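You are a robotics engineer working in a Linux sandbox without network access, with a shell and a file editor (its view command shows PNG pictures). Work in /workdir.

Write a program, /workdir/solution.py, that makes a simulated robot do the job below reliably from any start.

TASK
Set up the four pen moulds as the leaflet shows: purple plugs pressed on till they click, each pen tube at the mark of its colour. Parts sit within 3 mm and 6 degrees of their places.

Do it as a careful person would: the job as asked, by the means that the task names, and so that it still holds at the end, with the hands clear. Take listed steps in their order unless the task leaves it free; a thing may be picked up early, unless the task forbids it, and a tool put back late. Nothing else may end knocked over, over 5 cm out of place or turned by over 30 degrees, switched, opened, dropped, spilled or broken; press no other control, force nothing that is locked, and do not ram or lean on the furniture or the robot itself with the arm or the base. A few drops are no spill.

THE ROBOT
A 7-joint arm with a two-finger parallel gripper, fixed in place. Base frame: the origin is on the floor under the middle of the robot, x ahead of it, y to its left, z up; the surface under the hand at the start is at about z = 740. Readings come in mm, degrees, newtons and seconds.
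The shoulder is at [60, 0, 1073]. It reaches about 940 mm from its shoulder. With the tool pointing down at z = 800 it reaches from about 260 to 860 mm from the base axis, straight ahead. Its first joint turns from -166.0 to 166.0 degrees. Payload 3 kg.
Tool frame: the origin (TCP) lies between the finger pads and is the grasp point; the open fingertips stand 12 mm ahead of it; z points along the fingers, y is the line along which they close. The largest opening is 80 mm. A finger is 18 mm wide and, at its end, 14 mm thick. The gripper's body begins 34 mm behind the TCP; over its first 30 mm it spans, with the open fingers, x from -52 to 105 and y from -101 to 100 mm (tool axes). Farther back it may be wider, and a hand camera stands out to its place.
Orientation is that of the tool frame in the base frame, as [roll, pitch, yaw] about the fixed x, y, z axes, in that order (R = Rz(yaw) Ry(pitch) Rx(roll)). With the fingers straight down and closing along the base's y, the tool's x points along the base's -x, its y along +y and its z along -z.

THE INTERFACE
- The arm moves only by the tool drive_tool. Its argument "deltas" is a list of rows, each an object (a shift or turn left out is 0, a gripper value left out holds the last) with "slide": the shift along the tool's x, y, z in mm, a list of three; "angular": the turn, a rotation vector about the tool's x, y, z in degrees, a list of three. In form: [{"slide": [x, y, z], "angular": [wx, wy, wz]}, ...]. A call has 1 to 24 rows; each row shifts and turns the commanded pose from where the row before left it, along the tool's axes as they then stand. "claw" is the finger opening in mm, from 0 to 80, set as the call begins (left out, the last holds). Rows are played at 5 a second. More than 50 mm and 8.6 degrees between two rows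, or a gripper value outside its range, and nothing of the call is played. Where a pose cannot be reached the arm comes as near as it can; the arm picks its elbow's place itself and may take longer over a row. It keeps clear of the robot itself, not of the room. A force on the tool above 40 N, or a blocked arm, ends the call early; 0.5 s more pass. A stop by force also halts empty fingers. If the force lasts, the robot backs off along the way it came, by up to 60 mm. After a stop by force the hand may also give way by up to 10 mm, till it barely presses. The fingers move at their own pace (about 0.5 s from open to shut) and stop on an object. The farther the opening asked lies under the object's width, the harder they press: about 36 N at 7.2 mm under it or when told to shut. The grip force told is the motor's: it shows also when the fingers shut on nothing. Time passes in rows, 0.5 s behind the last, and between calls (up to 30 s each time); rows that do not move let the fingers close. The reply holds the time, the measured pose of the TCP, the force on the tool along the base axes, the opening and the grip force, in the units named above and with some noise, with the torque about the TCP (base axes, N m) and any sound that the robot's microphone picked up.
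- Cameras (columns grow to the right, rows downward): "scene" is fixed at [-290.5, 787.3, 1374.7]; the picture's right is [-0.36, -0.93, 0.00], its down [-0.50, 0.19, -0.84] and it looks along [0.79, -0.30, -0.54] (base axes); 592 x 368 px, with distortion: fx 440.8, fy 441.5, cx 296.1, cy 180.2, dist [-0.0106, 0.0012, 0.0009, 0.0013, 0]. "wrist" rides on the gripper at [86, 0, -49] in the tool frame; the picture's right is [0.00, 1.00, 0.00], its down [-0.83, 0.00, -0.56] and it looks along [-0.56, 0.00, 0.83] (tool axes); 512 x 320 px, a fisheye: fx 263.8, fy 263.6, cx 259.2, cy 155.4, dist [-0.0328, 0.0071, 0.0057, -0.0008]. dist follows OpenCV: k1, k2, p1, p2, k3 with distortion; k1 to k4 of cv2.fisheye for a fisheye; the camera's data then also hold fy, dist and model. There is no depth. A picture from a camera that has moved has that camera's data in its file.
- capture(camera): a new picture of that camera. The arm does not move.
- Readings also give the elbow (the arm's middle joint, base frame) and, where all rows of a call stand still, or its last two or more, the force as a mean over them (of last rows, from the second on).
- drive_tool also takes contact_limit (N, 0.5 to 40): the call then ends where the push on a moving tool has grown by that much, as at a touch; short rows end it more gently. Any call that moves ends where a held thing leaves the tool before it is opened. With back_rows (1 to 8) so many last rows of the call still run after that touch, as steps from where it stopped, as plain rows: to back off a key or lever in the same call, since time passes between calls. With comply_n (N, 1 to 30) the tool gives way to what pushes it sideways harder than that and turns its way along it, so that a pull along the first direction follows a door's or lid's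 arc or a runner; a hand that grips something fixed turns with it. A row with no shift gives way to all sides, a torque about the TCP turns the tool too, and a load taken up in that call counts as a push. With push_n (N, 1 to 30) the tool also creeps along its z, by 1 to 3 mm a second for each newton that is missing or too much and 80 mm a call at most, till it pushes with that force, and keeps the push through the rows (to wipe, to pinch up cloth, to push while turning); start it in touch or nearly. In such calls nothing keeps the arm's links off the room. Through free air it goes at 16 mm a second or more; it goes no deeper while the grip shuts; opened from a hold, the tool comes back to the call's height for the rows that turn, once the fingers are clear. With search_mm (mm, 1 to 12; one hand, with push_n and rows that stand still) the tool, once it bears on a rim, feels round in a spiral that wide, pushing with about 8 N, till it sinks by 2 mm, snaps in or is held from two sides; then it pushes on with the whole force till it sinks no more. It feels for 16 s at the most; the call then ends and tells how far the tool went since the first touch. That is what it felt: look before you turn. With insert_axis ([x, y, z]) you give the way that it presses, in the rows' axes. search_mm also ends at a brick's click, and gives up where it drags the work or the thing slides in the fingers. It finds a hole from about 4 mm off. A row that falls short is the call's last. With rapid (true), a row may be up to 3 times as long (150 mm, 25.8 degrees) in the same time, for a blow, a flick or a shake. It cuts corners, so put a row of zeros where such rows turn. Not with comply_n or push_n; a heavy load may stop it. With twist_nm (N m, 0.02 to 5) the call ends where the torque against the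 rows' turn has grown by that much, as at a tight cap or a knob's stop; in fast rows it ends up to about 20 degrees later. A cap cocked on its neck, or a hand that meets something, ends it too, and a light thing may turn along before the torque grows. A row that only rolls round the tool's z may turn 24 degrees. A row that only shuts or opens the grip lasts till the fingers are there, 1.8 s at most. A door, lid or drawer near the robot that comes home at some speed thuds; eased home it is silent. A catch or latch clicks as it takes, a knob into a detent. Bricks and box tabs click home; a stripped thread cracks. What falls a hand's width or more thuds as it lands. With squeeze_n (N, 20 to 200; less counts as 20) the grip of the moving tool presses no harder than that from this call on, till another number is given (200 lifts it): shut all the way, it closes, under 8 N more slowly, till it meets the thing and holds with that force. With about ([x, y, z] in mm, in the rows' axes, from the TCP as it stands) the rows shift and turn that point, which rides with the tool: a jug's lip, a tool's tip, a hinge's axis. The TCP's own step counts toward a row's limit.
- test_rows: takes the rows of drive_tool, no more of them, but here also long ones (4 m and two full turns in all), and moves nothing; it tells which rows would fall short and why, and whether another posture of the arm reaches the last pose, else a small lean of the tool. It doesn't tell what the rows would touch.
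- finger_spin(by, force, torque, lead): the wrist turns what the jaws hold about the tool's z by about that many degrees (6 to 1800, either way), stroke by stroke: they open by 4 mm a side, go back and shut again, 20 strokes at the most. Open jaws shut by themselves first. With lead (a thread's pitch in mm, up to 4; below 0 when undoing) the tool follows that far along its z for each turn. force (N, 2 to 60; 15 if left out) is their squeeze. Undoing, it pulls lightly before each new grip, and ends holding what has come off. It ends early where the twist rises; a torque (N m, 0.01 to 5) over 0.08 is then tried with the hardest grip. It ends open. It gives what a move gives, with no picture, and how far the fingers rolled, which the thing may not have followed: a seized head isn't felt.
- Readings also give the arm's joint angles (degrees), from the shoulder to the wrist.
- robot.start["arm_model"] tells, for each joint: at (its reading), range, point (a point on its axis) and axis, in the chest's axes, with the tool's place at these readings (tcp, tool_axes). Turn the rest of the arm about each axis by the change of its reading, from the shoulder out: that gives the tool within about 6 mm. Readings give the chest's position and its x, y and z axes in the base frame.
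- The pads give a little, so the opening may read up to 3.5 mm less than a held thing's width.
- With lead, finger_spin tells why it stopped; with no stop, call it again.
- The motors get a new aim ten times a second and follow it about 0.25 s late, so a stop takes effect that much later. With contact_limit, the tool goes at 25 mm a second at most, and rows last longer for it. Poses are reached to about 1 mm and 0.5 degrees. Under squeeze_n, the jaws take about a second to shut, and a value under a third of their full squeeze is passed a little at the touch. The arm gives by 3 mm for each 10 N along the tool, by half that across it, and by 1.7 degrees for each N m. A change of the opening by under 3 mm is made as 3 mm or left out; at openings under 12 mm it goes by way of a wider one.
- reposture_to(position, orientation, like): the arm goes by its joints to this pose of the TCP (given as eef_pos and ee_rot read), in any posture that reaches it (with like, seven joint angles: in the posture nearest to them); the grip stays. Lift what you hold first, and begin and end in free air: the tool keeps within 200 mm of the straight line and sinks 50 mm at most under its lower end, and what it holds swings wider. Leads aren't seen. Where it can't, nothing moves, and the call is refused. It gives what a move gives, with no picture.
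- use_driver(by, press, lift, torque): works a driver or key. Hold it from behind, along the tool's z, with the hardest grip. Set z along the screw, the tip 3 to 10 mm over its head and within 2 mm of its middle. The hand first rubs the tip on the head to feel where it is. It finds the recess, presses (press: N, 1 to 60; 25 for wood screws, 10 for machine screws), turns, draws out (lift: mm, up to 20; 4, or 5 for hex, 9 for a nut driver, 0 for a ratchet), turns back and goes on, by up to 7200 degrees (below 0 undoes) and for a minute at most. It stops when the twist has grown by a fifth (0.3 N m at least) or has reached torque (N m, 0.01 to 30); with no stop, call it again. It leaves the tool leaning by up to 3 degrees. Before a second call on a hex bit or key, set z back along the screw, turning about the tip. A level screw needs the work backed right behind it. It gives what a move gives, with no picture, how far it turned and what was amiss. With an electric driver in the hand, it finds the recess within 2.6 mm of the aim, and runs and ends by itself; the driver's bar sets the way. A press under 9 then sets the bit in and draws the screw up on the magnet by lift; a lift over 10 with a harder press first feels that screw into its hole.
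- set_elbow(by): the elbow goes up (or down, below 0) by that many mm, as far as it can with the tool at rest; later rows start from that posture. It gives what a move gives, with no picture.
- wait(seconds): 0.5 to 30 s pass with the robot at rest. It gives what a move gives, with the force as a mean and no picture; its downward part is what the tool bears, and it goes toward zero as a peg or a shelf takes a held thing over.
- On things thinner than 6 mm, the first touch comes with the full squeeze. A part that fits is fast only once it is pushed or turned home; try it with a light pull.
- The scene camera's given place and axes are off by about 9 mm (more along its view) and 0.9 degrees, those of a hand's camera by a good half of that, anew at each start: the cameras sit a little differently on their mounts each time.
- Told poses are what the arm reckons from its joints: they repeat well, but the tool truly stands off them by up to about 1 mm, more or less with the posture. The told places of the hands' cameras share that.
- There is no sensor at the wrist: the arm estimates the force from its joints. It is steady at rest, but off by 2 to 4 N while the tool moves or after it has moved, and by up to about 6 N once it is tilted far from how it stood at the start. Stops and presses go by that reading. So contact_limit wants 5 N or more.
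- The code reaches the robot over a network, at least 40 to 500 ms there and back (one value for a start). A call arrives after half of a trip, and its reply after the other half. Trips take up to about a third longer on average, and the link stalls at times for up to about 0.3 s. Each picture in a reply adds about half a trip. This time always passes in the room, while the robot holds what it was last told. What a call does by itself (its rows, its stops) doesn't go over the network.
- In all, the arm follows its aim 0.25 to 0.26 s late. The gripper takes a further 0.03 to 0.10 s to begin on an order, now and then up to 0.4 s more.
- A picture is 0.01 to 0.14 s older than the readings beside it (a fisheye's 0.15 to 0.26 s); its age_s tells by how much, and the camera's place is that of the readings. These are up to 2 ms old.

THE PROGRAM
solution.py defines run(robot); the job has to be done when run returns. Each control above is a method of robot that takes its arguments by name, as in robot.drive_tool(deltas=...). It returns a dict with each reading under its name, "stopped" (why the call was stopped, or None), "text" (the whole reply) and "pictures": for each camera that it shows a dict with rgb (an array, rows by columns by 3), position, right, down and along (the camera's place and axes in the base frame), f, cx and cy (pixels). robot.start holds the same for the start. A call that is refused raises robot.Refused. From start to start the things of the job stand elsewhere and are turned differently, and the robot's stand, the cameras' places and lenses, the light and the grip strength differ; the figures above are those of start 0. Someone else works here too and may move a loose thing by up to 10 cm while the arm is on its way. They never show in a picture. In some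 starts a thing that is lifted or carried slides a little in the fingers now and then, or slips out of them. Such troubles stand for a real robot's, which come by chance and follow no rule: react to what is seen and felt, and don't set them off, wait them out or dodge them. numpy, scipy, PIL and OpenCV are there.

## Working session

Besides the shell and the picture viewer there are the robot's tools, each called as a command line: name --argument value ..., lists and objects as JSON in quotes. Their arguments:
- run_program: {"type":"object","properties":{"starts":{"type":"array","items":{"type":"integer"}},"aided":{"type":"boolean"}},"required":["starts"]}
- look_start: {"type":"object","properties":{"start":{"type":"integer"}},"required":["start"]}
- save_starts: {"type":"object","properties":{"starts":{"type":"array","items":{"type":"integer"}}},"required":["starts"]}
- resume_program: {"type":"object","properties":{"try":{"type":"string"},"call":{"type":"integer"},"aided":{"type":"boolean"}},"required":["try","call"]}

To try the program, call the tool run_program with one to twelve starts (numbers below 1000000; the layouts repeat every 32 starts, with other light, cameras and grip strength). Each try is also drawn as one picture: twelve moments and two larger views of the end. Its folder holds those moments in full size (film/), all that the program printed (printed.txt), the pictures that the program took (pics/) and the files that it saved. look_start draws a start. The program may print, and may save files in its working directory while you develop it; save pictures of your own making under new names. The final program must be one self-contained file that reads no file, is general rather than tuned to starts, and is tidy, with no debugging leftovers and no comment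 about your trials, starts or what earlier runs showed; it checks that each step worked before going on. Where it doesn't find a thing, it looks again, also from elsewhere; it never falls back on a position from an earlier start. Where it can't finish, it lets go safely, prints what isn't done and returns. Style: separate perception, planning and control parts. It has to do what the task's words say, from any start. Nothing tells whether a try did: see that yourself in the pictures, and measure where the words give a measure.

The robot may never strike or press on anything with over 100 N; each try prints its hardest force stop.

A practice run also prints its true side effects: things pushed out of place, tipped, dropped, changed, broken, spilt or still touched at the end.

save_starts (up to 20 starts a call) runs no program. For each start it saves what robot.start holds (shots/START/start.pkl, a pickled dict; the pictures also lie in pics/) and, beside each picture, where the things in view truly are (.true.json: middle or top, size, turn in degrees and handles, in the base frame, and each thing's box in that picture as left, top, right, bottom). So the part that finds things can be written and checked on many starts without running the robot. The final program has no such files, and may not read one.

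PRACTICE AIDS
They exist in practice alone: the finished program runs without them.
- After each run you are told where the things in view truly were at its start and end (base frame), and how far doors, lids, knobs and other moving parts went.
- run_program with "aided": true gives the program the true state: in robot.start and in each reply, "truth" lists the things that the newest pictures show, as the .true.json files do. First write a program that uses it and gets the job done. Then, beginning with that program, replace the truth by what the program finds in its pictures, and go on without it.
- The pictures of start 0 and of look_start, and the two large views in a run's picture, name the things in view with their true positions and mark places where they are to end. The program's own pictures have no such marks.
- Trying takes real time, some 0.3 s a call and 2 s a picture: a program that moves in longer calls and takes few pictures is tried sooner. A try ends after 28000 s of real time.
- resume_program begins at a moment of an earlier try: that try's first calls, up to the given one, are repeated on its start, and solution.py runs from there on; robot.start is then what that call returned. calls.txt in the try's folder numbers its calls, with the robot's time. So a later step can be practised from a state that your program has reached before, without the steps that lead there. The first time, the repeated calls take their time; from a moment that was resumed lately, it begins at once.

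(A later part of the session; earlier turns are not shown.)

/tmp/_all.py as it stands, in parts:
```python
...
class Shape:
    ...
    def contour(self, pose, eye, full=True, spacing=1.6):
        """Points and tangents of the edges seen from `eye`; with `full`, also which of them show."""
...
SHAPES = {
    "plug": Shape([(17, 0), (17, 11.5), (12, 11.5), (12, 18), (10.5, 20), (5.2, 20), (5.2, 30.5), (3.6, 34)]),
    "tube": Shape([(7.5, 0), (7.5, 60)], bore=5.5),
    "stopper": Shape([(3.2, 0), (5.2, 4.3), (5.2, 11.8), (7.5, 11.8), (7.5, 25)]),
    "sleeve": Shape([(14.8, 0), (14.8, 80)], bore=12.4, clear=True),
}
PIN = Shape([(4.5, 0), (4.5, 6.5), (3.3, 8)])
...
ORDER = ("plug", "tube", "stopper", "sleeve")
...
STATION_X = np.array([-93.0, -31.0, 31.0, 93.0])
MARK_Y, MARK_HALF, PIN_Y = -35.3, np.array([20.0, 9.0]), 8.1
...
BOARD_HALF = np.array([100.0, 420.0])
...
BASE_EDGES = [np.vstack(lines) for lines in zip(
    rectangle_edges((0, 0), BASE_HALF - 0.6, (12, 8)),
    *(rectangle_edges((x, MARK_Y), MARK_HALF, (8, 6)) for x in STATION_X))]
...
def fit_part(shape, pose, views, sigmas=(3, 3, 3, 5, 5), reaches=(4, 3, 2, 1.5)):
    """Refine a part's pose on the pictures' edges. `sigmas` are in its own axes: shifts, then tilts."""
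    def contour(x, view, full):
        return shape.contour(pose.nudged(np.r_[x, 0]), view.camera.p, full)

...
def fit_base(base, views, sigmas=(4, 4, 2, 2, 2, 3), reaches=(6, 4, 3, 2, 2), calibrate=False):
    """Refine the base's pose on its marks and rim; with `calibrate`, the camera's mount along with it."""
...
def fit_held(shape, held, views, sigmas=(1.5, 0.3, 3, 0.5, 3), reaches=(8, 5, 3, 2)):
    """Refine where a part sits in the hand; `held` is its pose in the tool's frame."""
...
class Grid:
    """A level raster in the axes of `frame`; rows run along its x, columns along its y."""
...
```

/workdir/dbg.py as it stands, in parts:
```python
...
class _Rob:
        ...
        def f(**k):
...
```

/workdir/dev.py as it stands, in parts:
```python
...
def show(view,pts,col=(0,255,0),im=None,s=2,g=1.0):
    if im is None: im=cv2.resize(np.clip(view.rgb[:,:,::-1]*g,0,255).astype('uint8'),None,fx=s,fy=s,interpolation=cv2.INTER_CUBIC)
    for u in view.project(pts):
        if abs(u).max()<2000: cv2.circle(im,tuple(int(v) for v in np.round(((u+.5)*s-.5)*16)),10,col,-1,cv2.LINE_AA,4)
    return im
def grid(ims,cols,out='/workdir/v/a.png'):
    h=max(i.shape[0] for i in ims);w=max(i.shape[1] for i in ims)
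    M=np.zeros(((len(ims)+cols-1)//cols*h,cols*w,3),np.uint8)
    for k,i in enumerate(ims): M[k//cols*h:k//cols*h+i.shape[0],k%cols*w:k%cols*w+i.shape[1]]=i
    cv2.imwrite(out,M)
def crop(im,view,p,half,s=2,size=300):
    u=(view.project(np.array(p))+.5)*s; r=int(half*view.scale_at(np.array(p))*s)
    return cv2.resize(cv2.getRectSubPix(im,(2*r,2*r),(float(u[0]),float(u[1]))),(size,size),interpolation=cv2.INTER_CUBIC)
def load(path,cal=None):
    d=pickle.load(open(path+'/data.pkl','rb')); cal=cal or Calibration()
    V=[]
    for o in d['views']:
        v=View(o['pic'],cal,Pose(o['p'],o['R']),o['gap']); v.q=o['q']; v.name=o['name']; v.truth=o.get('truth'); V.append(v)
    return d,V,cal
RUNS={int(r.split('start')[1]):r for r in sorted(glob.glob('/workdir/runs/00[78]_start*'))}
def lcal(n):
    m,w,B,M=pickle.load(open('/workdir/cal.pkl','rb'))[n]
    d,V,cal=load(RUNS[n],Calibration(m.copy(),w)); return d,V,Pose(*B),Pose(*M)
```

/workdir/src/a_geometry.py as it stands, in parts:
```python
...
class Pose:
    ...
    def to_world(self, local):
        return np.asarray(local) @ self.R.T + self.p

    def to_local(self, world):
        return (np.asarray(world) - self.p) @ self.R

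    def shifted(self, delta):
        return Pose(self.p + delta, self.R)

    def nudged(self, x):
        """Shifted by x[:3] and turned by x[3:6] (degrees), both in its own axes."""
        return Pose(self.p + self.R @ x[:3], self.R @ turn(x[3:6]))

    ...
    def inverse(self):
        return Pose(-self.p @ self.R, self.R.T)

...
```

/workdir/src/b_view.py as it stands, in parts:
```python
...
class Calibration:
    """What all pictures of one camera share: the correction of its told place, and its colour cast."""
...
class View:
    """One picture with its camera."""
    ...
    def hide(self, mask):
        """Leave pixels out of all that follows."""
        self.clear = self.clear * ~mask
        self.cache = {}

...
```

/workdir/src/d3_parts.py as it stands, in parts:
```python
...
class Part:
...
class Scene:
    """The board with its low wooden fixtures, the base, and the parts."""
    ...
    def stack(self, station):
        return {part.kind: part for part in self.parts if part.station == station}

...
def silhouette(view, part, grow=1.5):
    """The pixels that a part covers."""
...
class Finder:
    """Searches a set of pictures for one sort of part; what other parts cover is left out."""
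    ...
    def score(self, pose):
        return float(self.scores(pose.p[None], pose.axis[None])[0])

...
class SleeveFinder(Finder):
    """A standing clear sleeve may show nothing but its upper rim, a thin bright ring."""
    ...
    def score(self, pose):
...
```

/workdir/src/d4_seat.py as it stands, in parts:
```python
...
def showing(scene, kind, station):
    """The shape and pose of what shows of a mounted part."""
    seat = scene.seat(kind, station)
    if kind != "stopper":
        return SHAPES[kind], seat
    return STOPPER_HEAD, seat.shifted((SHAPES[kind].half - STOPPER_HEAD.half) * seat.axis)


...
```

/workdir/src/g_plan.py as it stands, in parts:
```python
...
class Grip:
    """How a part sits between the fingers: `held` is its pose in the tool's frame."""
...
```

```bash
cd /workdir && wc -l runs/012_start25/log.txt && cut -c1-170 runs/012_start25/log.txt | head -150
```

```text
331 runs/012_start25/log.txt
   18 c14    posture [-35.  33.  -0.  85.  -9.  75. -34.] [-19.  34. -22.  85.   2.  75. -41.]
   42 c29    posture [-21.  37.  -0.  80.   0.  62.  57.] [ -2.  40. -25.  80.  18.  64.  48.]
   83 c58    base v18 [ 0.2 -1.8  0.3 -1.1  0.   0.1] 0.95 1171
   83 c58 STOCK v10 pl0.92 pl0.90 pl0.88 pl0.82 tu0.71 tu1.04 tu0.70 tu0.64 st1.02 st0.96 st0.88 st0.83 sl1.29 sl1.04 sl0.89 sl0.89
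   83 c58 TASK plug tilt 0 at [-99. 287.] r666 -> 0 slant 0 lean 0/0 cost 0.0+0.0+0.1 open 32
  106 c64    again v20 plug 1.09 [-0.2 -0.1 -0. ] tilt 0 err [ 0.1 -0.3  0.2] tilt 0
  110 c66    settle [-0.1 -0.1  0.2] aim [0. 0. 0.]
  113 c67    feel [-0.3 -0.   0.7] F [ 1.2 -0.1  0.1] ang 0.2
  115 c68    gap 22.6
  118 c71    held v21 [-0.4  0.4 -0.3] turn [0.2 0.6 0. ] 0.99 gap 22.6
  122 c74    held v22 [-0.4  0.4  0.1] turn [0.2 0.1 0. ] 0.96 gap 22.6
  122 c74    base v22 [ 0.2 -0.   0.1 -0.  -0.  -0. ] 0.96 99
  128 c77    held v23 [-0.6  0.4  0. ] turn [0.1 0.5 0. ] 0.98 gap 22.6
  128 c77    base v23 [ 0.1  0.2  0.1 -0.   0.   0. ] 0.73 53
  133 c81    settle [-0.3  0.7  0.6] aim [0. 0. 0.]
  135 c82    stopped: stopped in row 5: the force on the tool changed by as much as was asked; the commanded pose now lies on the row's line, as far along as the tool got
  135 c82    feel [-0.3  0.5  7.3] F [ 1.5 -2.   2.3] ang 0.4
  137 c84    settle [ 0.5  0.1 -0.3] aim [0. 0. 0.]
  138 c85    stopped: stopped in row 4: the force on the tool changed by as much as was asked; the commanded pose now lies on the row's line, as far along as the tool got
  138 c85    feel [0.1 0.  8.8] F [ 1.2 -0.6  0.8] ang 0.3
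  143 c90    settle [-0.6 -0.3  0.9] aim [0. 0. 0.]
  145 c91    stopped: stopped in row 4: the force on the tool changed by as much as was asked; the commanded pose now lies on the row's line, as far along as the tool got
  145 c91    feel [-1.2 -0.2  8.9] F [ 0.5 -0.8 -0.5] ang 0.4
  150 c96    settle [-0.1  0.4  0.6] aim [0. 0. 0.]
  151 c97    stopped: stopped in row 4: the force on the tool changed by as much as was asked; the commanded pose now lies on the row's line, as far along as the tool got
  151 c97    feel [-0.2  0.7  9. ] F [-0.7 -2.1  1.7] ang 0.4
  155 c101    settle [ 0.1  0.  -0.4] aim [0. 0. 0.]
  157 c102    stopped: stopped in row 5: the force on the tool changed by as much as was asked; the commanded pose now lies on the row's line, as far along as the tool go
  157 c102    feel [0.1 0.5 7.9] F [ 0.5 -1.5  1.7] ang 0.2
  161 c106    settle [ 0.1  0.5 -0. ] aim [0. 0. 0.]
  162 c107    stopped: stopped in row 4: the force on the tool changed by as much as was asked; the commanded pose now lies on the row's line, as far along as the tool go
  162 c107    feel [-0.2  0.3  8.8] F [ 0.4 -2.3  0.3] ang 0.2
  166 c111    settle [0.1 0.5 0.3] aim [0. 0. 0.]
  168 c112    stopped: stopped in row 4: the force on the tool changed by as much as was asked; the commanded pose now lies on the row's line, as far along as the tool go
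  168 c112    feel [0.1 0.5 9.1] F [ 0.3 -0.3  0.4] ang 0.4
  171 c115    settle [0.1 0.1 0.4] aim [0. 0. 0.]
  172 c116    stopped: stopped in row 4: the force on the tool changed by as much as was asked; the commanded pose now lies on the row's line, as far along as the tool go
  172 c116    feel [-0.2  0.1  8.9] F [ 1.  -2.  -0.3] ang 0.2
  176 c120    settle [ 0.1 -0.   0. ] aim [0. 0. 0.]
  178 c121    stopped: stopped in row 4: the force on the tool changed by as much as was asked; the commanded pose now lies on the row's line, as far along as the tool go
  178 c121    feel [0.1 0.  8.8] F [ 0.4 -2.2  1.6] ang 0.2
  181 c124    settle [-0.4  0.2  0.3] aim [0. 0. 0.]
  182 c125    stopped: stopped in row 5: the force on the tool changed by as much as was asked; the commanded pose now lies on the row's line, as far along as the tool go
  182 c125    feel [-0.4  0.1  8.9] F [ 0.8 -1.7 -1.3] ang 0.4
  184 c127    settle [-0.2  0.1 -0.5] aim [0. 0. 0.]
  186 c128    stopped: stopped in row 3: the force on the tool changed by as much as was asked; the commanded pose now lies on the row's line, as far along as the tool go
  186 c128    feel [-0.   0.2  9.3] F [ 0.7 -0.7 -0.7] ang 0.1
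  187 c129 TROUBLE the plug does not go on
  199 c133    stopped: stopped in row 8: the force on the tool changed by as much as was asked; the commanded pose now lies on the row's line, as far along as the tool go
  199 c133    feel [-0.3  0.  -0.2] F [ 1.5 -0.3 -0.4] ang 0.4
  217 c145    again v26 plug 1.11 [-0.3  0.1 -0.5] tilt 0 err [-0.1  0.1  0.1] tilt 0
  217 c145 TASK plug tilt 0 at [-53. 218.] r684 -> 0 slant 0 lean 0/0 cost 0.0+0.0+0.1 open 32
  230 c152    again v28 plug 1.09 [-0.1  0.1  0.2] tilt 0 err [0.3 0.5 0.3] tilt 0
  233 c154    settle [-0.2  0.3  0.4] aim [0. 0. 0.]
  236 c155    feel [-0.1  0.1  0.5] F [ 2.  -0.4  0.9] ang 0.2
  238 c156    gap 22.6
  242 c159    held v29 [-0.3  0.   0.3] turn [0.1 0.5 0. ] 0.96 gap 22.6
  245 c162    held v30 [-0.5  0.   0.2] turn [ 0.2 -0.1  0. ] 0.97 gap 22.6
  245 c162    base v30 [ 0.5 -0.2  0.1 -0.   0.  -0. ] 0.96 101
  251 c165    held v31 [-0.4  0.2  0.2] turn [ 0.1  0.  -0. ] 0.98 gap 22.6
  251 c165    base v31 [ 0.1  0.2  0.2 -0.   0.   0. ] 0.81 53
  256 c169    settle [-0.2 -1.3  0.6] aim [0. 0. 0.]
  258 c170    stopped: stopped in row 6: the force on the tool changed by as much as was asked; the commanded pose now lies on the row's line, as far along as the tool go
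  258 c170    feel [-0.3 -0.5  2.4] F [ 0.5 -0.7  0.9] ang 0.4
  263 c174     heard: snap [-6.9, -1.5, 20.4]
  277 c183    base v33 [ 0.3 -0.1  0.2 -0.   0.  -0.1] 0.93 292
  277 c183    height v33 plug 0 -0.5 [0.91, 0.02, 0.04, 0.18]
  277 c183 TASK plug tilt 0 at [ 52. 183.] r776 -> 1 slant 0 lean 0/0 cost 0.0+0.0+0.1 open 32
  288 c189    again v35 plug 1.04 [ 0.2 -0.2 -0. ] tilt 0 err [  6.6 -56.2   0.2] tilt 0
  290 c190    settle [0.2 0.1 0.6] aim [0. 0. 0.]
  293 c191    feel [0.2 0.4 1.5] F [ 1.1 -0.9  3.4] ang 0.3
  295 c192    gap 22.6
  299 c195    held v36 [-0.9  0.3  0.1] turn [-0.   0.4  0. ] 0.99 gap 22.6
  303 c198    held v37 [-0.7  0.2  0.2] turn [-0.1  0.5  0. ] 0.99 gap 22.6
  303 c198    base v37 [ 0.2  0.1  0.   0.  -0.  -0.1] 0.95 117
  309 c201    held v38 [-0.5  0.  -0.3] turn [-0.1  0.1 -0. ] 0.98 gap 22.6
  309 c201    base v38 [ 0.2 -0.   0.3 -0.  -0.   0. ] 0.85 78
  310 c202    settle [0.1 0.1 0.3] aim [0. 0. 0.]
  312 c203    stopped: stopped in row 6: the force on the tool changed by as much as was asked; the commanded pose now lies on the row's line, as far along as the tool go
  312 c203    feel [-0.2  0.2  6.7] F [ 0.9 -1.5  0.3] ang 0.2
  314 c205    settle [0.2 0.1 0.2] aim [0. 0. 0.]
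  315 c206    stopped: stopped in row 4: the force on the tool changed by as much as was asked; the commanded pose now lies on the row's line, as far along as the tool go
  315 c206    feel [0.2 0.6 8.4] F [-0.2 -0.6  0.5] ang 0.2
  317 c208    settle [0.1 0.1 0.1] aim [0. 0. 0.]
  320 c209    stopped: stopped in row 6: the force on the tool changed by as much as was asked; the commanded pose now lies on the row's line, as far along as the tool go
  320 c209    feel [1.  0.2 2.1] F [ 1.1 -0.4  0.9] ang 0.4
  326 c214     heard: snap [-5.5, -1.4, 23.3]
  341 c224    base v40 [ 0.2 -0.   0.   0.2  0.1  0. ] 0.94 304
  341 c224    height v40 plug 1 -0.6 [0.94, 0.9, 0.02, 0.12]
  341 c224 TASK plug tilt 0 at [ 47. 239.] r786 -> 2 slant 0 lean 0/0 cost 0.0+0.2+0.1 open 32
  353 c230    again v42 plug 1.04 [ 0.3 -0.1 -0.1] tilt 0 err [-0.1 -0.3  0.3] tilt 0
  357 c233    settle [-0.   0.2  0. ] aim [0. 0. 0.]
  360 c234    feel [-0.1  0.2  0.5] F [ 0.9 -0.8  0.7] ang 0.5
  362 c235    gap 22.6
  366 c238    held v43 [ 0.   0.2 -0.1] turn [ 0.1  0.5 -0. ] 0.99 gap 22.6
  370 c241    held v44 [ 0.2  0.3 -0.2] turn [ 0.1  0.2 -0. ] 0.99 gap 22.6
  370 c241    base v44 [-0.   0.2  0.1 -0.  -0.  -0. ] 0.96 103
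  376 c244    held v45 [-0.   0.1  0.1] turn [0.1 0.7 0. ] 0.96 gap 22.6
  376 c244    base v45 [-0.1  0.2  0.1 -0.  -0.   0. ] 0.91 77
  381 c248    settle [ 0.1 -0.4 -0.3] aim [0. 0. 0.]
  383 c249    stopped: stopped in row 6: the force on the tool changed by as much as was asked; the commanded pose now lies on the row's line, as far along as the tool go
  383 c249    feel [-0.3 -0.1  1.8] F [ 1.7 -0.2  0.2] ang 0.5
  389 c254     heard: snap [-9.3, -2.0, 22.2]
  402 c261    posture [ 12.  19.  -1. 123. -12.  31.  49.] [ 33.  20. -21. 123.   1.  31.  40.]
  403 c263    base v47 [ 0.2 -0.   0.1 -0.2 -0.1 -0. ] 0.95 266
  403 c263    height v47 plug 2 -0.4 [0.9, 0.94, 0.92, 0.08]
  403 c263 TASK plug tilt 0 at [-155.  -40.] r552 -> 3 slant 0 lean 0/0 cost 0.0+0.0+0.1 open 32
  415 c269    again v49 plug 1.10 [-0.   0.1  0.1] tilt 0 err [-0.1  0.2  0.2] tilt 0
  418 c271    settle [0.1 0.5 0. ] aim [0. 0. 0.]
  421 c272    feel [-0.3 -0.2  0.7] F [ 0.5 -1.4  1. ] ang 0.2
  423 c273    gap 22.6
  426 c276    held v50 [-0.4  0.1 -0.3] turn [-0.1  0.5  0. ] 0.96 gap 22.6
  430 c279    held v51 [-0.3  0.2 -0.2] turn [-0.1  0.2  0. ] 0.96 gap 22.6
  430 c279    base v51 [-0.1  0.1 -0.   0.   0.  -0. ] 0.94 76
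  436 c282    held v52 [-0.3 -0.  -0.2] turn [0.  0.3 0. ] 0.96 gap 22.6
  436 c282    base v52 [-0.1  0.2  0.1  0.  -0.   0. ] 0.94 68
  439 c284    settle [0.1 0.  0.1] aim [0. 0. 0.]
  441 c285    stopped: stopped in row 7: the force on the tool changed by as much as was asked; the commanded pose now lies on the row's line, as far along as the tool go
  441 c285    feel [-0.5  0.2  1.9] F [ 1.5 -0.5  0.6] ang 0.4
  448 c290     heard: snap [-7.8, -1.9, 24.9]
  460 c297    posture [ 12.  27.  -1. 109. -10.  36.  47.] [ 34.  30. -25. 109.   9.  36.  34.]
  462 c299    base v54 [ 0.2  0.2 -0.3  0.   0.   0. ] 0.93 206
  462 c299    height v54 plug 3 -0.3 [0.99, 0.91, 0.9, 0.93]
  462 c299 TASK blue tube tilt 0 at [-12. 313.] r756 -> 3 slant 0 lean 0/0 cost 0.0+0.0+-0.0 open 25
  473 c306    again v56 blue tube 0.90 [ 0.1 -0.1 -0.1] tilt 0 err [ 0.3 -0.2  0.4] tilt 0
  474 c307    settle [-0.   0.2 -0.1] aim [0. 0. 0.]
  478 c308    feel [0.3 0.5 0.2] F [ 2.3 -1.5 -0.6] ang 0.5
  480 c309    gap 14.9
  483 c312    held v57 [-1.1  0.2 -0.9] turn [-0.  -2.2  0. ] 0.92 gap 14.9
  488 c316    held v58 [-0.8 -0.1 -0.6] turn [-0.2 -0.7  0. ] 1.00 gap 14.9
  488 c316    base v58 [ 0.1 -0.1 -0.   0.   0.  -0. ] 0.98 76
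  493 c319    held v59 [-0.5  0.1 -0.8] turn [-0.  -0.8  0. ] 1.00 gap 14.9
  493 c319    base v59 [ 0.   0.1  0.1 -0.  -0.  -0. ] 0.94 74
  495 c320    settle [ 0.1 -0.3  0.1] aim [0. 0. 0.]
  497 c321    feel [-0.3 -0.4  0.6] F [ 0.1 -1.   1.7] ang 0.5
  509 c328    posture [ 12.  24.  -1. 109.  -9.  40.  46.] [ 33.  26. -24. 109.   6.  40.  36.]
  510 c330    base v61 [ 0.2  0.  -0.2  0.1 -0.   0. ] 0.92 191
  510 c330    height v61 tube 3 0.5 [0.0, 0.15, 0.11, 0.84]
  510 c330 TASK yellow tube tilt 0 at [ 17. 355.] r799 -> 1 slant 0 lean 0/0 cost 0.0+0.0+-0.0 open 25
  521 c337    again v63 yellow tube 1.15 [0.3 0.  0.1] tilt 0 err [-0.1 -0.1  0.5] tilt 0
  524 c339    settle [-0.2  0.2 -0.4] aim [0. 0. 0.]
  528 c340    feel [ 0.4 -0.6 -1.3] F [ 0.  -0.5  0.8] ang 0.1
  529 c341    gap 15.2
  533 c344    held v64 [-1.   0.2  0.9] turn [0.4 0.4 0. ] 0.97 gap 15.2
  538 c348    held v65 [-0.3  0.2 -0. ] turn [ 0.2 -0.4  0. ] 0.95 gap 15.2
  538 c348    base v65 [ 0.  -0.3  0.1 -0.  -0.  -0.1] 0.96 136
  543 c351    held v66 [-0.6 -0.   0.4] turn [ 0.  -0.2  0. ] 0.93 gap 15.2
  543 c351    base v66 [-0.1 -0.2  0.2 -0.  -0.  -0.1] 0.91 102
  545 c353    settle [0.  0.4 0.3] aim [0. 0. 0.]
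  547 c354    stopped: stopped in row 6: the force on the tool changed by as much as was asked; the commanded pose now lies on the row's line, as far along as the tool go
```

View /workdir/runs/012_start25/film.png

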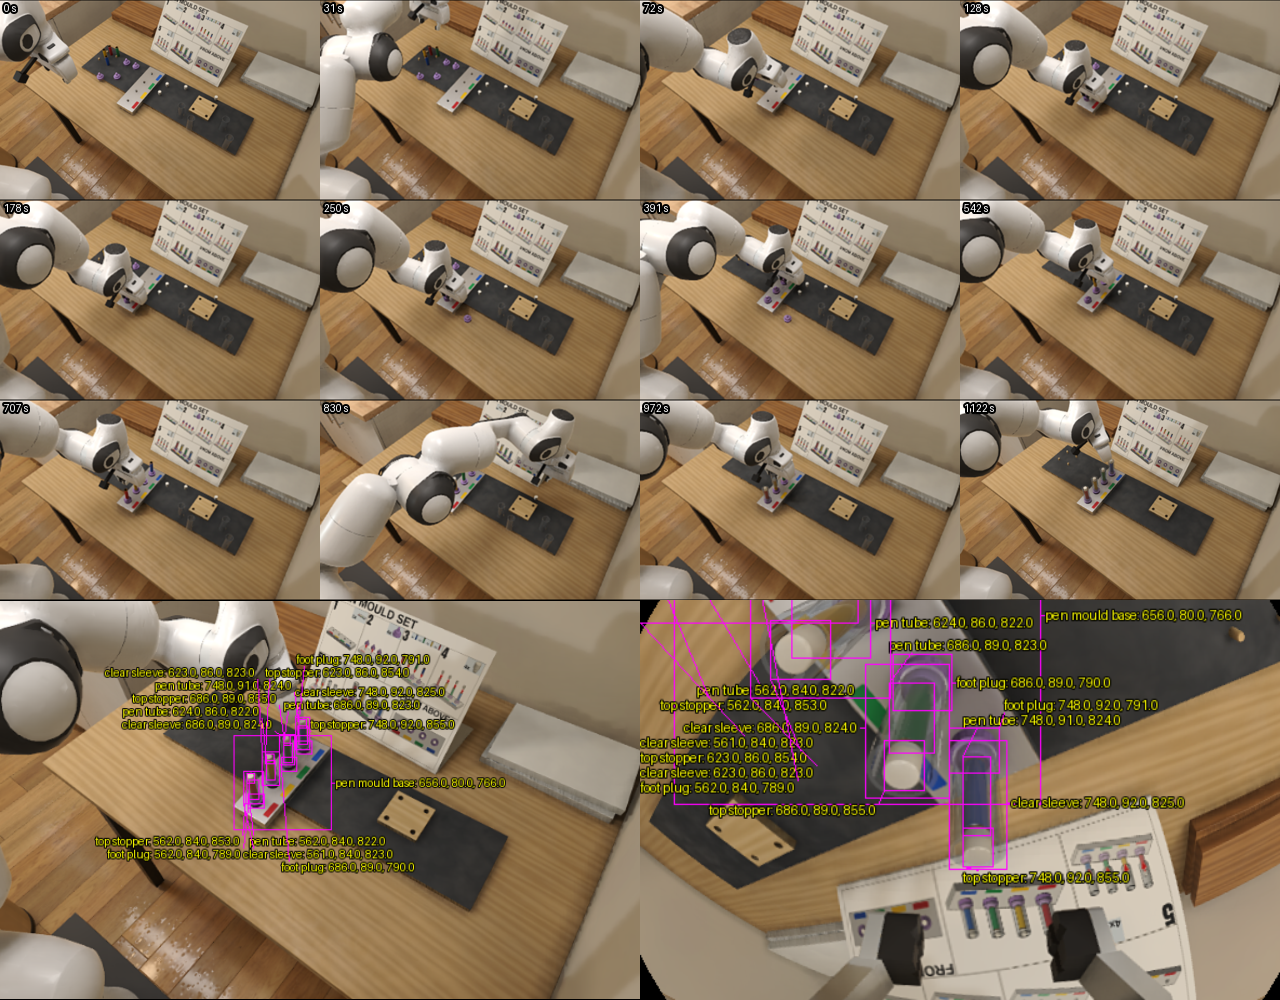

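```bash
cd /workdir && tail -n +150 runs/012_start25/log.txt | grep -v 'stopped: stopped in row\|posture\|gap [0-9.]*$' | cut -c7-150 | grep -v 'base v\|settle'; grep -m2 'stopped in row' runs/012_start25/log.txt; grep 'held' runs/012_start25/log.txt | tail -n +16 | cut -c12-100
```

```text
c354    feel [-0.4  0.1 11.4] F [ 1.8 -0.3  0.3] ang 0.4
c358    feel [-0.1  0.2 15.3] F [ 1.8 -1.5 -1. ] ang 0.4
c364    feel [ 0.7 -0.4  1.3] F [3.7 2.2 0.4] ang 0.4
c373    height v68 tube 1 0.1 [0.17, 0.92, 0.21, 0.9]
c373 TASK green tube tilt 0 at [ 66. 312.] r827 -> 2 slant 0 lean 0/0 cost 0.0+0.0+-0.0 open 25
c379    again v70 green tube 0.79 [ 0.4 -0.1 -0.2] tilt 0 err [0.3 0.3 0.3] tilt 0
c381    feel [-0.   0.1 -1.4] F [ 2.4 -1.1  1.6] ang 0.3
c394    feel [-0.1  0.3  1. ] F [-0.7  0.   0.7] ang 0.3
c403    height v75 tube 2 0.2 [0.12, 0.92, 0.82, 0.85]
c403 TASK red tube tilt 0 at [ 53. 349.] r830 -> 0 slant 0 lean 0/0 cost 0.0+0.0+-0.0 open 25
c409    again v77 red tube 0.91 [ 0.4 -0.  -0.1] tilt 0 err [0.4 0.1 0.3] tilt 0
c414    feel [ 0.1  0.8 -0.5] F [ 0.9 -0.7  1.7] ang 0.4
c430    feel [-0.3 -0.1  1.2] F [-0.2 -2.1  3.6] ang 0.4
c439    height v82 tube 0 0.5 [0.91, 0.9, 0.93, 0.92]
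c439 TASK stopper tilt 0 at [-23. -13.] r682 -> 0 slant 0 lean 0/0 cost 0.1+0.0+-0.0 open 25
c445    again v84 stopper 0.94 [ 0.6 -0.5  0. ] tilt 0 err [ 0.4 -1.   0.7] tilt 0
c448    feel [-0.3  0.1  0.2] F [0.4 0.1 0.9] ang 0.2
c460    feel [0.5 0.  1.4] F [-0.3 -1.1 -1. ] ang 0.3
c470    height v89 stopper 0 -0.1 [0.96, 0.43, 0.55, 0.6]
c470 TASK stopper tilt 0 at [ 35. -15.] r741 -> 1 slant 0 lean 0/0 cost 0.1+0.0+-0.0 open 25
c476    again v91 stopper 0.98 [ 0.3 -0.7  0. ] tilt 0 err [ 0.1 -1.1  0.8] tilt 0
c480    feel [-0.5 -0.2  0.5] F [ 1.3 -1.3 -0.9] ang 0.2
c493    feel [-0.1 -0.3  1.8] F [ 1.  -1.7  1.9] ang 0.4
c502    height v96 stopper 1 -0.2 [0.84, 0.92, 0.31, 0.54]
c502 TASK stopper tilt 0 at [ 70. -96.] r783 -> 2 slant 0 lean 0/0 cost 0.1+0.0+-0.0 open 25
c508    again v98 stopper 1.14 [-0.1 -0.1 -0. ] tilt 0 err [-0.4 -0.3  0.8] tilt 0
c511    feel [ 0.2 -0.5  0.1] F [ 0.9 -2.4  0.7] ang 0.2
c523    feel [ 0.3 -0.3  1.2] F [ 0.3 -1.7 -0.1] ang 0.2
c533    height v103 stopper 2 -0.2 [0.9, 0.88, 0.96, 0.26]
c533 TASK stopper tilt 0 at [  94. -239.] r837 -> 3 slant 0 lean 0/0 cost 0.1+0.0+-0.0 open 25
c539    again v105 stopper 1.08 [-0.3 -0.5 -0.2] tilt 0 err [-0.8 -0.6  0.7] tilt 0
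c543    feel [0.  0.1 0.6] F [ 1.  -0.2 -1.3] ang 0.1
c556    feel [-0.1  0.2  1.3] F [ 0.4 -0.1  2.3] ang 0.2
c565    height v110 stopper 3 0.0 [0.0, 0.89, 0.93, 0.9]
c565 TASK sleeve tilt 0 at [ -96. -213.] r650 -> 0 slant 0 lean 0/0 cost 0.0+0.0+-0.0 open 39
c571    again v112 sleeve 1.25 [ 0.1 -0.1  0.2] tilt 0 err [0.  0.2 0.3] tilt 0
c573    feel [0.2 0.3 0.1] F [-0.3  0.2  0. ] ang 0.4
c586    feel [-0.1  0.   7. ] F [-0.1 -1.4  0.9] ang 0.2
c589    feel [ 0.2  0.1 10. ] F [ 0.8 -1.4  1.2] ang 0.2
c592    feel [0.6 0.1 0.9] F [ 2.5 -0.5  1.9] ang 0.4
c601    height v117 sleeve 0 -0.3 [0.62, 0.32, 0.32, 0.49]
c601 TASK sleeve tilt 0 at [ -67. -151.] r659 -> 1 slant 0 lean 0/0 cost 0.0+0.0+-0.0 open 39
c607    again v119 sleeve 1.56 [ 0.  -0.1  0.2] tilt 0 err [-0.1  0.1  0.2] tilt 0
c612    feel [ 0.4 -0.2  0.2] F [-0.1 -0.8  0.4] ang 0.6
c625    feel [ 1.9  0.8 10.2] F [-0.2 -2.5  2.2] ang 0.3
c630    feel [-0.1  0.  10.2] F [ 2.1 -0.1  0.6] ang 0.3
c633    feel [ 0.8 -0.4  1.2] F [ 1.7 -0.2  0.5] ang 0.0
c642    height v124 sleeve 1 -0.4 [0.74, 0.56, 0.3, 0.27]
c642 TASK sleeve tilt 0 at [ -90. -371.] r725 -> 2 slant 0 lean 0/0 cost 0.0+0.0+-0.0 open 39
c649    again v126 sleeve 1.62 [-0.2 -0.   0.3] tilt 0 err [0.3 0.5 0.4] tilt 0
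c654    feel [ 0.5 -0.6  0.2] F [-1.3 -0.7  1. ] ang 0.3
c668    feel [-0.3 -0.1  1. ] F [-0.7 -1.5  4.4] ang 0.1
c678    height v131 sleeve 2 -0.5 [0.73, 0.69, 0.63, 0.25]
c678 TASK sleeve tilt 0 at [ -25. -327.] r760 -> 3 slant 0 lean 0/0 cost 0.0+0.0+-0.0 open 39
c684    again v133 sleeve 1.62 [-0.2 -0.1  0.3] tilt 0 err [-0.2 -0.3  0.4] tilt 0
c689    feel [-0.1  0.5  0.1] F [ 1.1 -1.1  1.7] ang 0.4
c706    feel [0.3 0.1 1. ] F [-0.4 -1.9  2. ] ang 0.5
c715    height v138 sleeve 3 -0.2 [0.94, 0.73, 0.75, 0.68]
  135 c82    stopped: stopped in row 5: the force on the tool changed by as much as was asked; the commanded pose now lies on the row's line, as far along as the tool got [1.5, -2.0, 2.3] 22.6
  138 c85    stopped: stopped in row 4: the force on the tool changed by as much as was asked; the commanded pose now lies on the row's line, as far along as the tool got [1.2, -0.6, 0.8] 22.6
   held v57 [-1.1  0.2 -0.9] turn [-0.  -2.2  0. ] 0.92 gap 14.9
   held v58 [-0.8 -0.1 -0.6] turn [-0.2 -0.7  0. ] 1.00 gap 14.9
   held v59 [-0.5  0.1 -0.8] turn [-0.  -0.8  0. ] 1.00 gap 14.9
   held v64 [-1.   0.2  0.9] turn [0.4 0.4 0. ] 0.97 gap 15.2
   held v65 [-0.3  0.2 -0. ] turn [ 0.2 -0.4  0. ] 0.95 gap 15.2
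   held v66 [-0.6 -0.   0.4] turn [ 0.  -0.2  0. ] 0.93 gap 15.2
   held v71 [-1.   0.1  0.9] turn [ 0.  -0.2  0. ] 0.96 gap 14.9
   held v72 [0.  0.1 0.1] turn [-0.  -0.7  0. ] 0.98 gap 14.9
   held v73 [0.1 0.1 0.3] turn [ 0.  -0.9  0. ] 0.82 gap 14.9
   held v78 [-1.1  0.3  0.4] turn [ 0.2  0.3 -0. ] 0.99 gap 14.9
   held v79 [ 0.   0.2 -0. ] turn [ 0.1 -0.7  0. ] 0.85 gap 14.9
   held v80 [-0.5  0.1  0.3] turn [-0.  -0.1  0. ] 0.98 gap 14.9
   held v85 [ 0.   0.1 -0.3] turn [ 0.  -0.3  0. ] 0.80 gap 13.0
   held v86 [-0.9 -0.3  0.2] turn [-0.1 -1.2  0. ] 0.81 gap 13.0
   held v87 [-0.7  0.1  0.6] turn [ 0.  -1.8  0. ] 0.80 gap 13.0
   held v92 [-0.5 -0.1  0.2] turn [-0.1 -0.8 -0. ] 0.84 gap 13.3
   held v93 [-0.3 -0.2  0.5] turn [-0.1 -1.2  0. ] 0.89 gap 13.3
   held v94 [-0.5 -0.1  0.2] turn [-0.1 -1.1  0. ] 0.88 gap 13.3
   held v99 [-0.9  0.4 -0.1] turn [ 0.2 -1.3  0. ] 0.71 gap 13.0
   held v100 [-0.6  0.4 -0.1] turn [ 0.2 -1.3  0. ] 0.94 gap 13.0
   held v101 [-0.4  0.4 -0.1] turn [ 0.2 -1.4  0. ] 0.94 gap 13.0
   held v106 [-1.  -0.   0.2] turn [-0.  -1.3 -0. ] 0.94 gap 12.7
   held v107 [-1.2  0.1  0.2] turn [ 0.  -1.6  0. ] 0.96 gap 12.7
   held v108 [-1.1 -0.   0.2] turn [-0.  -1.2 -0. ] 0.88 gap 12.7
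   held v113 [-0.6  0.5 -0.1] turn [ 0.1 -0.   0. ] 0.74 gap 29.1
   held v114 [-0.6  0.1 -0. ] turn [0.2 0.3 0. ] 0.72 gap 29.1
   held v115 [-0.8 -0.1  0.8] turn [0.2 0.1 0. ] 0.72 gap 29.1
   held v120 [-0.4  0.1  0.5] turn [-0.1  0.1 -0. ] 0.77 gap 28.5
   held v121 [-0.4  0.2  0.5] turn [-0.1  0.1 -0. ] 0.72 gap 28.5
   held v122 [-0.2  0.6  0.3] turn [-0.  -0.1 -0. ] 0.74 gap 28.5
   held v127 [-0.2  0.2 -0. ] turn [ 0.  -0.1  0. ] 0.81 gap 28.5
   held v128 [-0.4  0.1  0.3] turn [ 0.2 -0.  -0. ] 0.75 gap 28.5
   held v129 [-0.5  0.5 -0.2] turn [0.  0.8 0. ] 0.75 gap 28.5
   held v134 [-0.2  0.3 -0.1] turn [ 0.2 -0.  -0. ] 0.71 gap 29.1
   held v135 [-0.3  0.4  0. ] turn [-0.1 -0.1  0. ] 0.74 gap 29.1
   held v136 [-0.2  0.2 -0.3] turn [-0.1  0.9 -0. ] 0.59 gap 29.1
```

```bash
cd /workdir && cat >> dev.py <<'E'
def lrun(path):
    if isinstance(path,int): path=sorted(glob.glob('/workdir/runs/*_start%d'%path))[-1]
    d=pickle.load(open(path+'/data.pkl','rb')); cal=Calibration(*d['cal'])
    def view(i):
        o=d['views'][i]; v=View(o['pic'],cal,Pose(o['p'],o['R']),o['gap']); v.o=o; v.n=i
        v.grip=o['grip'] and Grip(o['grip'][0],Pose(*o['grip'][1:3]),o['grip'][3]); return v
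    def scene(i):
        s=d['views'][i]['scene']; sc=Scene.__new__(Scene); sc.board=Pose(*s['board']); sc.base=Pose(*s['base'])
        sc.parts=[Part(k,Pose(p,R),c,st,1) for k,c,st,p,R in s['parts']]; sc.grid=Grid(sc.board,-BOARD_HALF,BOARD_HALF+1,2.0)
        un=lambda b:np.unpackbits(b)[:np.prod(sc.grid.shape)].reshape(sc.grid.shape).astype(bool)
        sc.blocks,sc.fixtures=un(s['blocks']),un(s['fixtures']); sc.room=Grid(sc.board,(-460,-800),(520,800),5.0); sc.clutter=np.full(sc.room.shape,-100.0); return sc
    return d,view,scene
E
cat > t21.py <<'E'
from dev import *
d,view,scene=lrun('runs/012_start25'); ims=[]
for i,k in ((23,0),(31,0),(38,1),(45,2),(52,3)):
    v=view(i); sc=scene(i); H,f=fit_held(SHAPES['plug'],v.grip.held,[v])
    im=show(v,SHAPES['plug'].contour(v.tool@v.grip.held,v.camera.p)[0][SHAPES['plug'].contour(v.tool@v.grip.held,v.camera.p)[2]],s=3)
    v.hide(silhouette(v,Part('plug',v.tool@v.grip.held),2))
    B,g=fit_base(sc.base,[v],(1,1,.3,.1,.1,.3),(5,3,2)); pin=sc.pin(k).shifted(PIN.half*sc.base.axis); pb=B@sc.base.inverse()@pin
    P,h=fit_part(PIN,pin,[v],(1.5,1.5,.3,0,0),(4,3,2,1.5))
    print(i,'base-pred',(pb.p-pin.p)@v.tool.R,'pin',(P.p-pin.p)@v.tool.R,round(h.support,2),h.count,'held',H.p-v.grip.held.p,v.grip.held.p)
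    c=PIN.contour(P,v.camera.p); show(v,c[0][c[2]],(0,0,255),im,s=3); show(v,B.to_world(BASE_EDGES[0]),(255,0,0),im,s=3)
    ims.append(crop(im,v,pin.p+[0,0,12],48,3,440))
# pins in calibration views
V=[view(i) for i in range(11,19)]; sc=scene(19)
for k in range(4):
    pin=sc.pin(k).shifted(PIN.half*sc.base.axis); P,h=fit_part(PIN,pin,V,(1.5,1.5,1,0,0),(3,2,1.5)); print(k,sc.base.to_local(P.p),h.support)
grid(ims,3)
E
python3 t21.py
```

```text
23 base-pred [-0.12  0.17 -0.17] pin [0.36 0.31 0.01] 0.98 7 held [-0.55  0.36  0.05] [-0.25  0.    7.46]
31 base-pred [-0.05  0.19 -0.17] pin [0.43 0.1  0.01] 0.93 7 held [-0.45  0.2   0.24] [-0.07 -0.    7.29]
38 base-pred [-0.21 -0.03 -0.25] pin [ 0.49 -0.25  0.02] 0.82 7 held [-0.52  0.02 -0.3 ] [0.45 0.   8.25]
45 base-pred [ 0.15  0.21 -0.14] pin [1.16 0.02 0.04] 0.86 8 held [-0.    0.12  0.07] [ 0.12 -0.    7.35]
52 base-pred [ 0.06  0.19 -0.12] pin [0. 0. 0.] 0.0 0 held [-0.33 -0.03 -0.22] [-0.31  0.    7.53]
0 [-92.99   7.65   3.76] 0.8233607411384583
1 [-30.75   7.85   3.57] 0.7746977806091309
2 [30.98  7.81  3.58] 0.8378667235374451
3 [93.07  7.84  3.48] 0.8861737251281738
```

View /workdir/v/a.png

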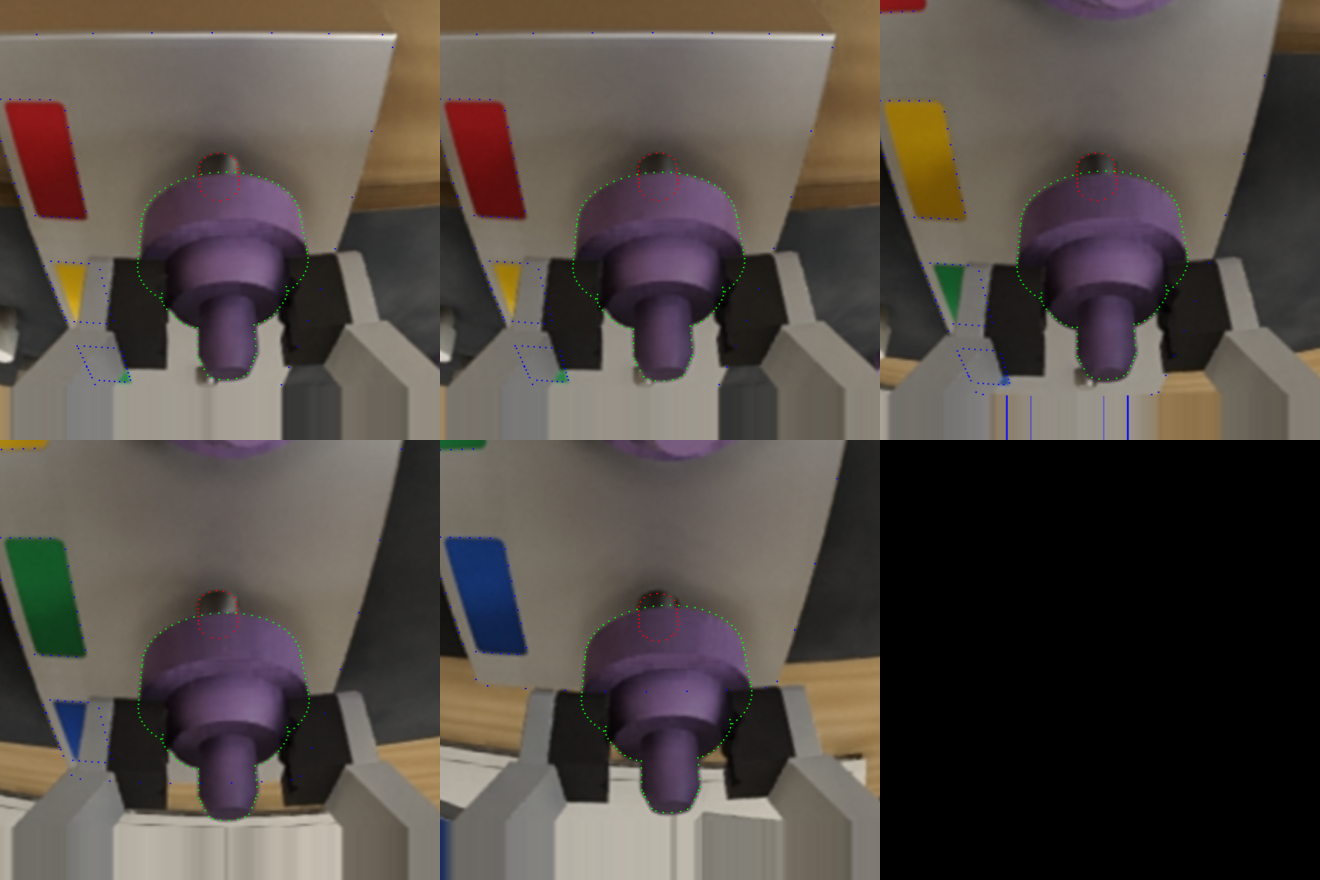

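```bash
cd /workdir && cat > t22.py <<'E'
from dev import *
out=[]
for n in sorted(RUNS):
    d,V,B,M=lcal(n); V=V[11:]; r=[]
    for k in range(4):
        pin=B.nudged(np.array([STATION_X[k],PIN_Y,PIN.half,0,0,0])); P,h=fit_part(PIN,pin,V,(1.5,1.5,1,0,0),(3,2,1.5)); r.append(B.to_local(P.p)-[STATION_X[k],0,0])
    out.append(np.mean(r,0)); print(n,out[-1],end='; ')
print(np.mean(out,0))
d,view,scene=lrun('runs/012_start25')
idx=[i for i,o in enumerate(d['views']) if o['name']=='tour' and i>30]
for i in idx[::2][4:]:
    V=[view(i),view(i+1)]; sc=scene(min(i+2,len(d['views'])-1)); s=''
    kind=ORDER[min(len(scene(i).stack(k)) for k in range(4))]
    if kind=='tube': continue
    for k in range(4):
        S,seat=showing(sc,kind,k); P,f=fit_part(S,seat,V,(0.5,0.5,1,0.5,0.5),(3,2,1.5))
        s+=' | %d %.2f h%.1f n%d'%(kind in sc.stack(k),f.support,(P.p-seat.p)[2],f.count)
        if kind=='sleeve': F=SleeveFinder(sc,V,'sleeve',6,[]); s+=' r%.2f'%(F.score(P)-Finder.score(F,P))
    print(i,kind,s)
E
python3 t22.py; grep -n 'c62[0-9]\|c63[0-3]' runs/012_start25/log.txt | cut -c1-110
```

```text
1 [-0.    8.36  3.41]; 2 [-0.01  7.97  3.38]; 7 [-0.1   7.96  3.33]; 8 [0.16 8.08 3.61]; 10 [0.15 7.92 3.74]; 13 [-0.07  8.4   3.42]; 16 [0.09 8.37 3.58]; 19 [0.33 8.07 3.55]; 20 [-0.14  8.23  3.25]; 25 [-0.06  7.76  3.69]; 27 [0.14 8.07 3.71]; 30 [0.06 8.37 3.3 ]; 31 [0.34 7.77 3.67]; [0.07 8.1  3.51]
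88 stopper  | 1 0.96 h-0.1 n94 | 0 0.34 h1.0 n94 | 0 0.53 h1.3 n67 | 0 0.58 h0.7 n47
95 stopper  | 1 0.82 h-0.3 n94 | 1 0.92 h-0.2 n94 | 0 0.31 h-0.9 n94 | 0 0.51 h1.2 n67
102 stopper  | 1 0.89 h-0.6 n94 | 1 0.88 h-0.2 n94 | 1 0.96 h-0.2 n94 | 0 0.20 h0.1 n94
109 stopper  | 1 0.00 h0.0 n0 | 1 0.89 h-0.3 n94 | 1 0.93 h-0.1 n94 | 1 0.91 h-0.1 n94
116 sleeve  | 1 0.62 h-0.3 n624 r0.48 | 0 0.31 h-0.5 n586 r-0.03 | 0 0.32 h-0.1 n431 r0.05 | 0 0.49 h-1.9 n402 r0.06
123 sleeve  | 1 0.74 h-0.4 n624 r0.44 | 1 0.56 h-0.5 n624 r0.38 | 0 0.31 h-0.6 n586 r-0.05 | 0 0.26 h-0.6 n417 r0.02
130 sleeve  | 1 0.73 h-0.2 n534 r0.34 | 1 0.69 h-0.3 n624 r0.58 | 1 0.63 h-0.5 n624 r0.32 | 0 0.24 h-0.6 n589 r-0.07
137 sleeve  | 1 0.98 h-0.0 n24 r0.00 | 1 0.73 h-0.4 n532 r0.40 | 1 0.75 h-0.4 n624 r0.53 | 0 0.68 h-0.5 n624 r0.10
285:  965 c622    held v122 [-0.2  0.6  0.3] turn [-0.  -0.1 -0. ] 0.74 gap 28.5
286:  965 c622    base v122 [ 0.1  0.3 -0.   0.   0.   0. ] 0.97 121
287:  966 c623    settle [ 0.4 -0.1 -0.1] aim [0. 0. 0.]
288:  976 c625    stopped: stopped in row 17: the force on the tool changed by as much as was asked; the comma
289:  976 c625    feel [ 1.9  0.8 10.2] F [-0.2 -2.5  2.2] ang 0.3
290:  980 c629    settle [-0.2 -0.2 -0.2] aim [0. 0. 0.]
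291:  982 c630    stopped: stopped in row 5: the force on the tool changed by as much as was asked; the comman
292:  982 c630    feel [-0.1  0.  10.2] F [ 2.1 -0.1  0.6] ang 0.3
293:  983 c632    settle [-0.4 -0.2 -0.3] aim [0. 0. 0.]
294:  986 c633    stopped: stopped in row 8: the force on the tool changed by as much as was asked; the comman
295:  986 c633    feel [ 0.8 -0.4  1.2] F [ 1.7 -0.2  0.5] ang 0.0
```

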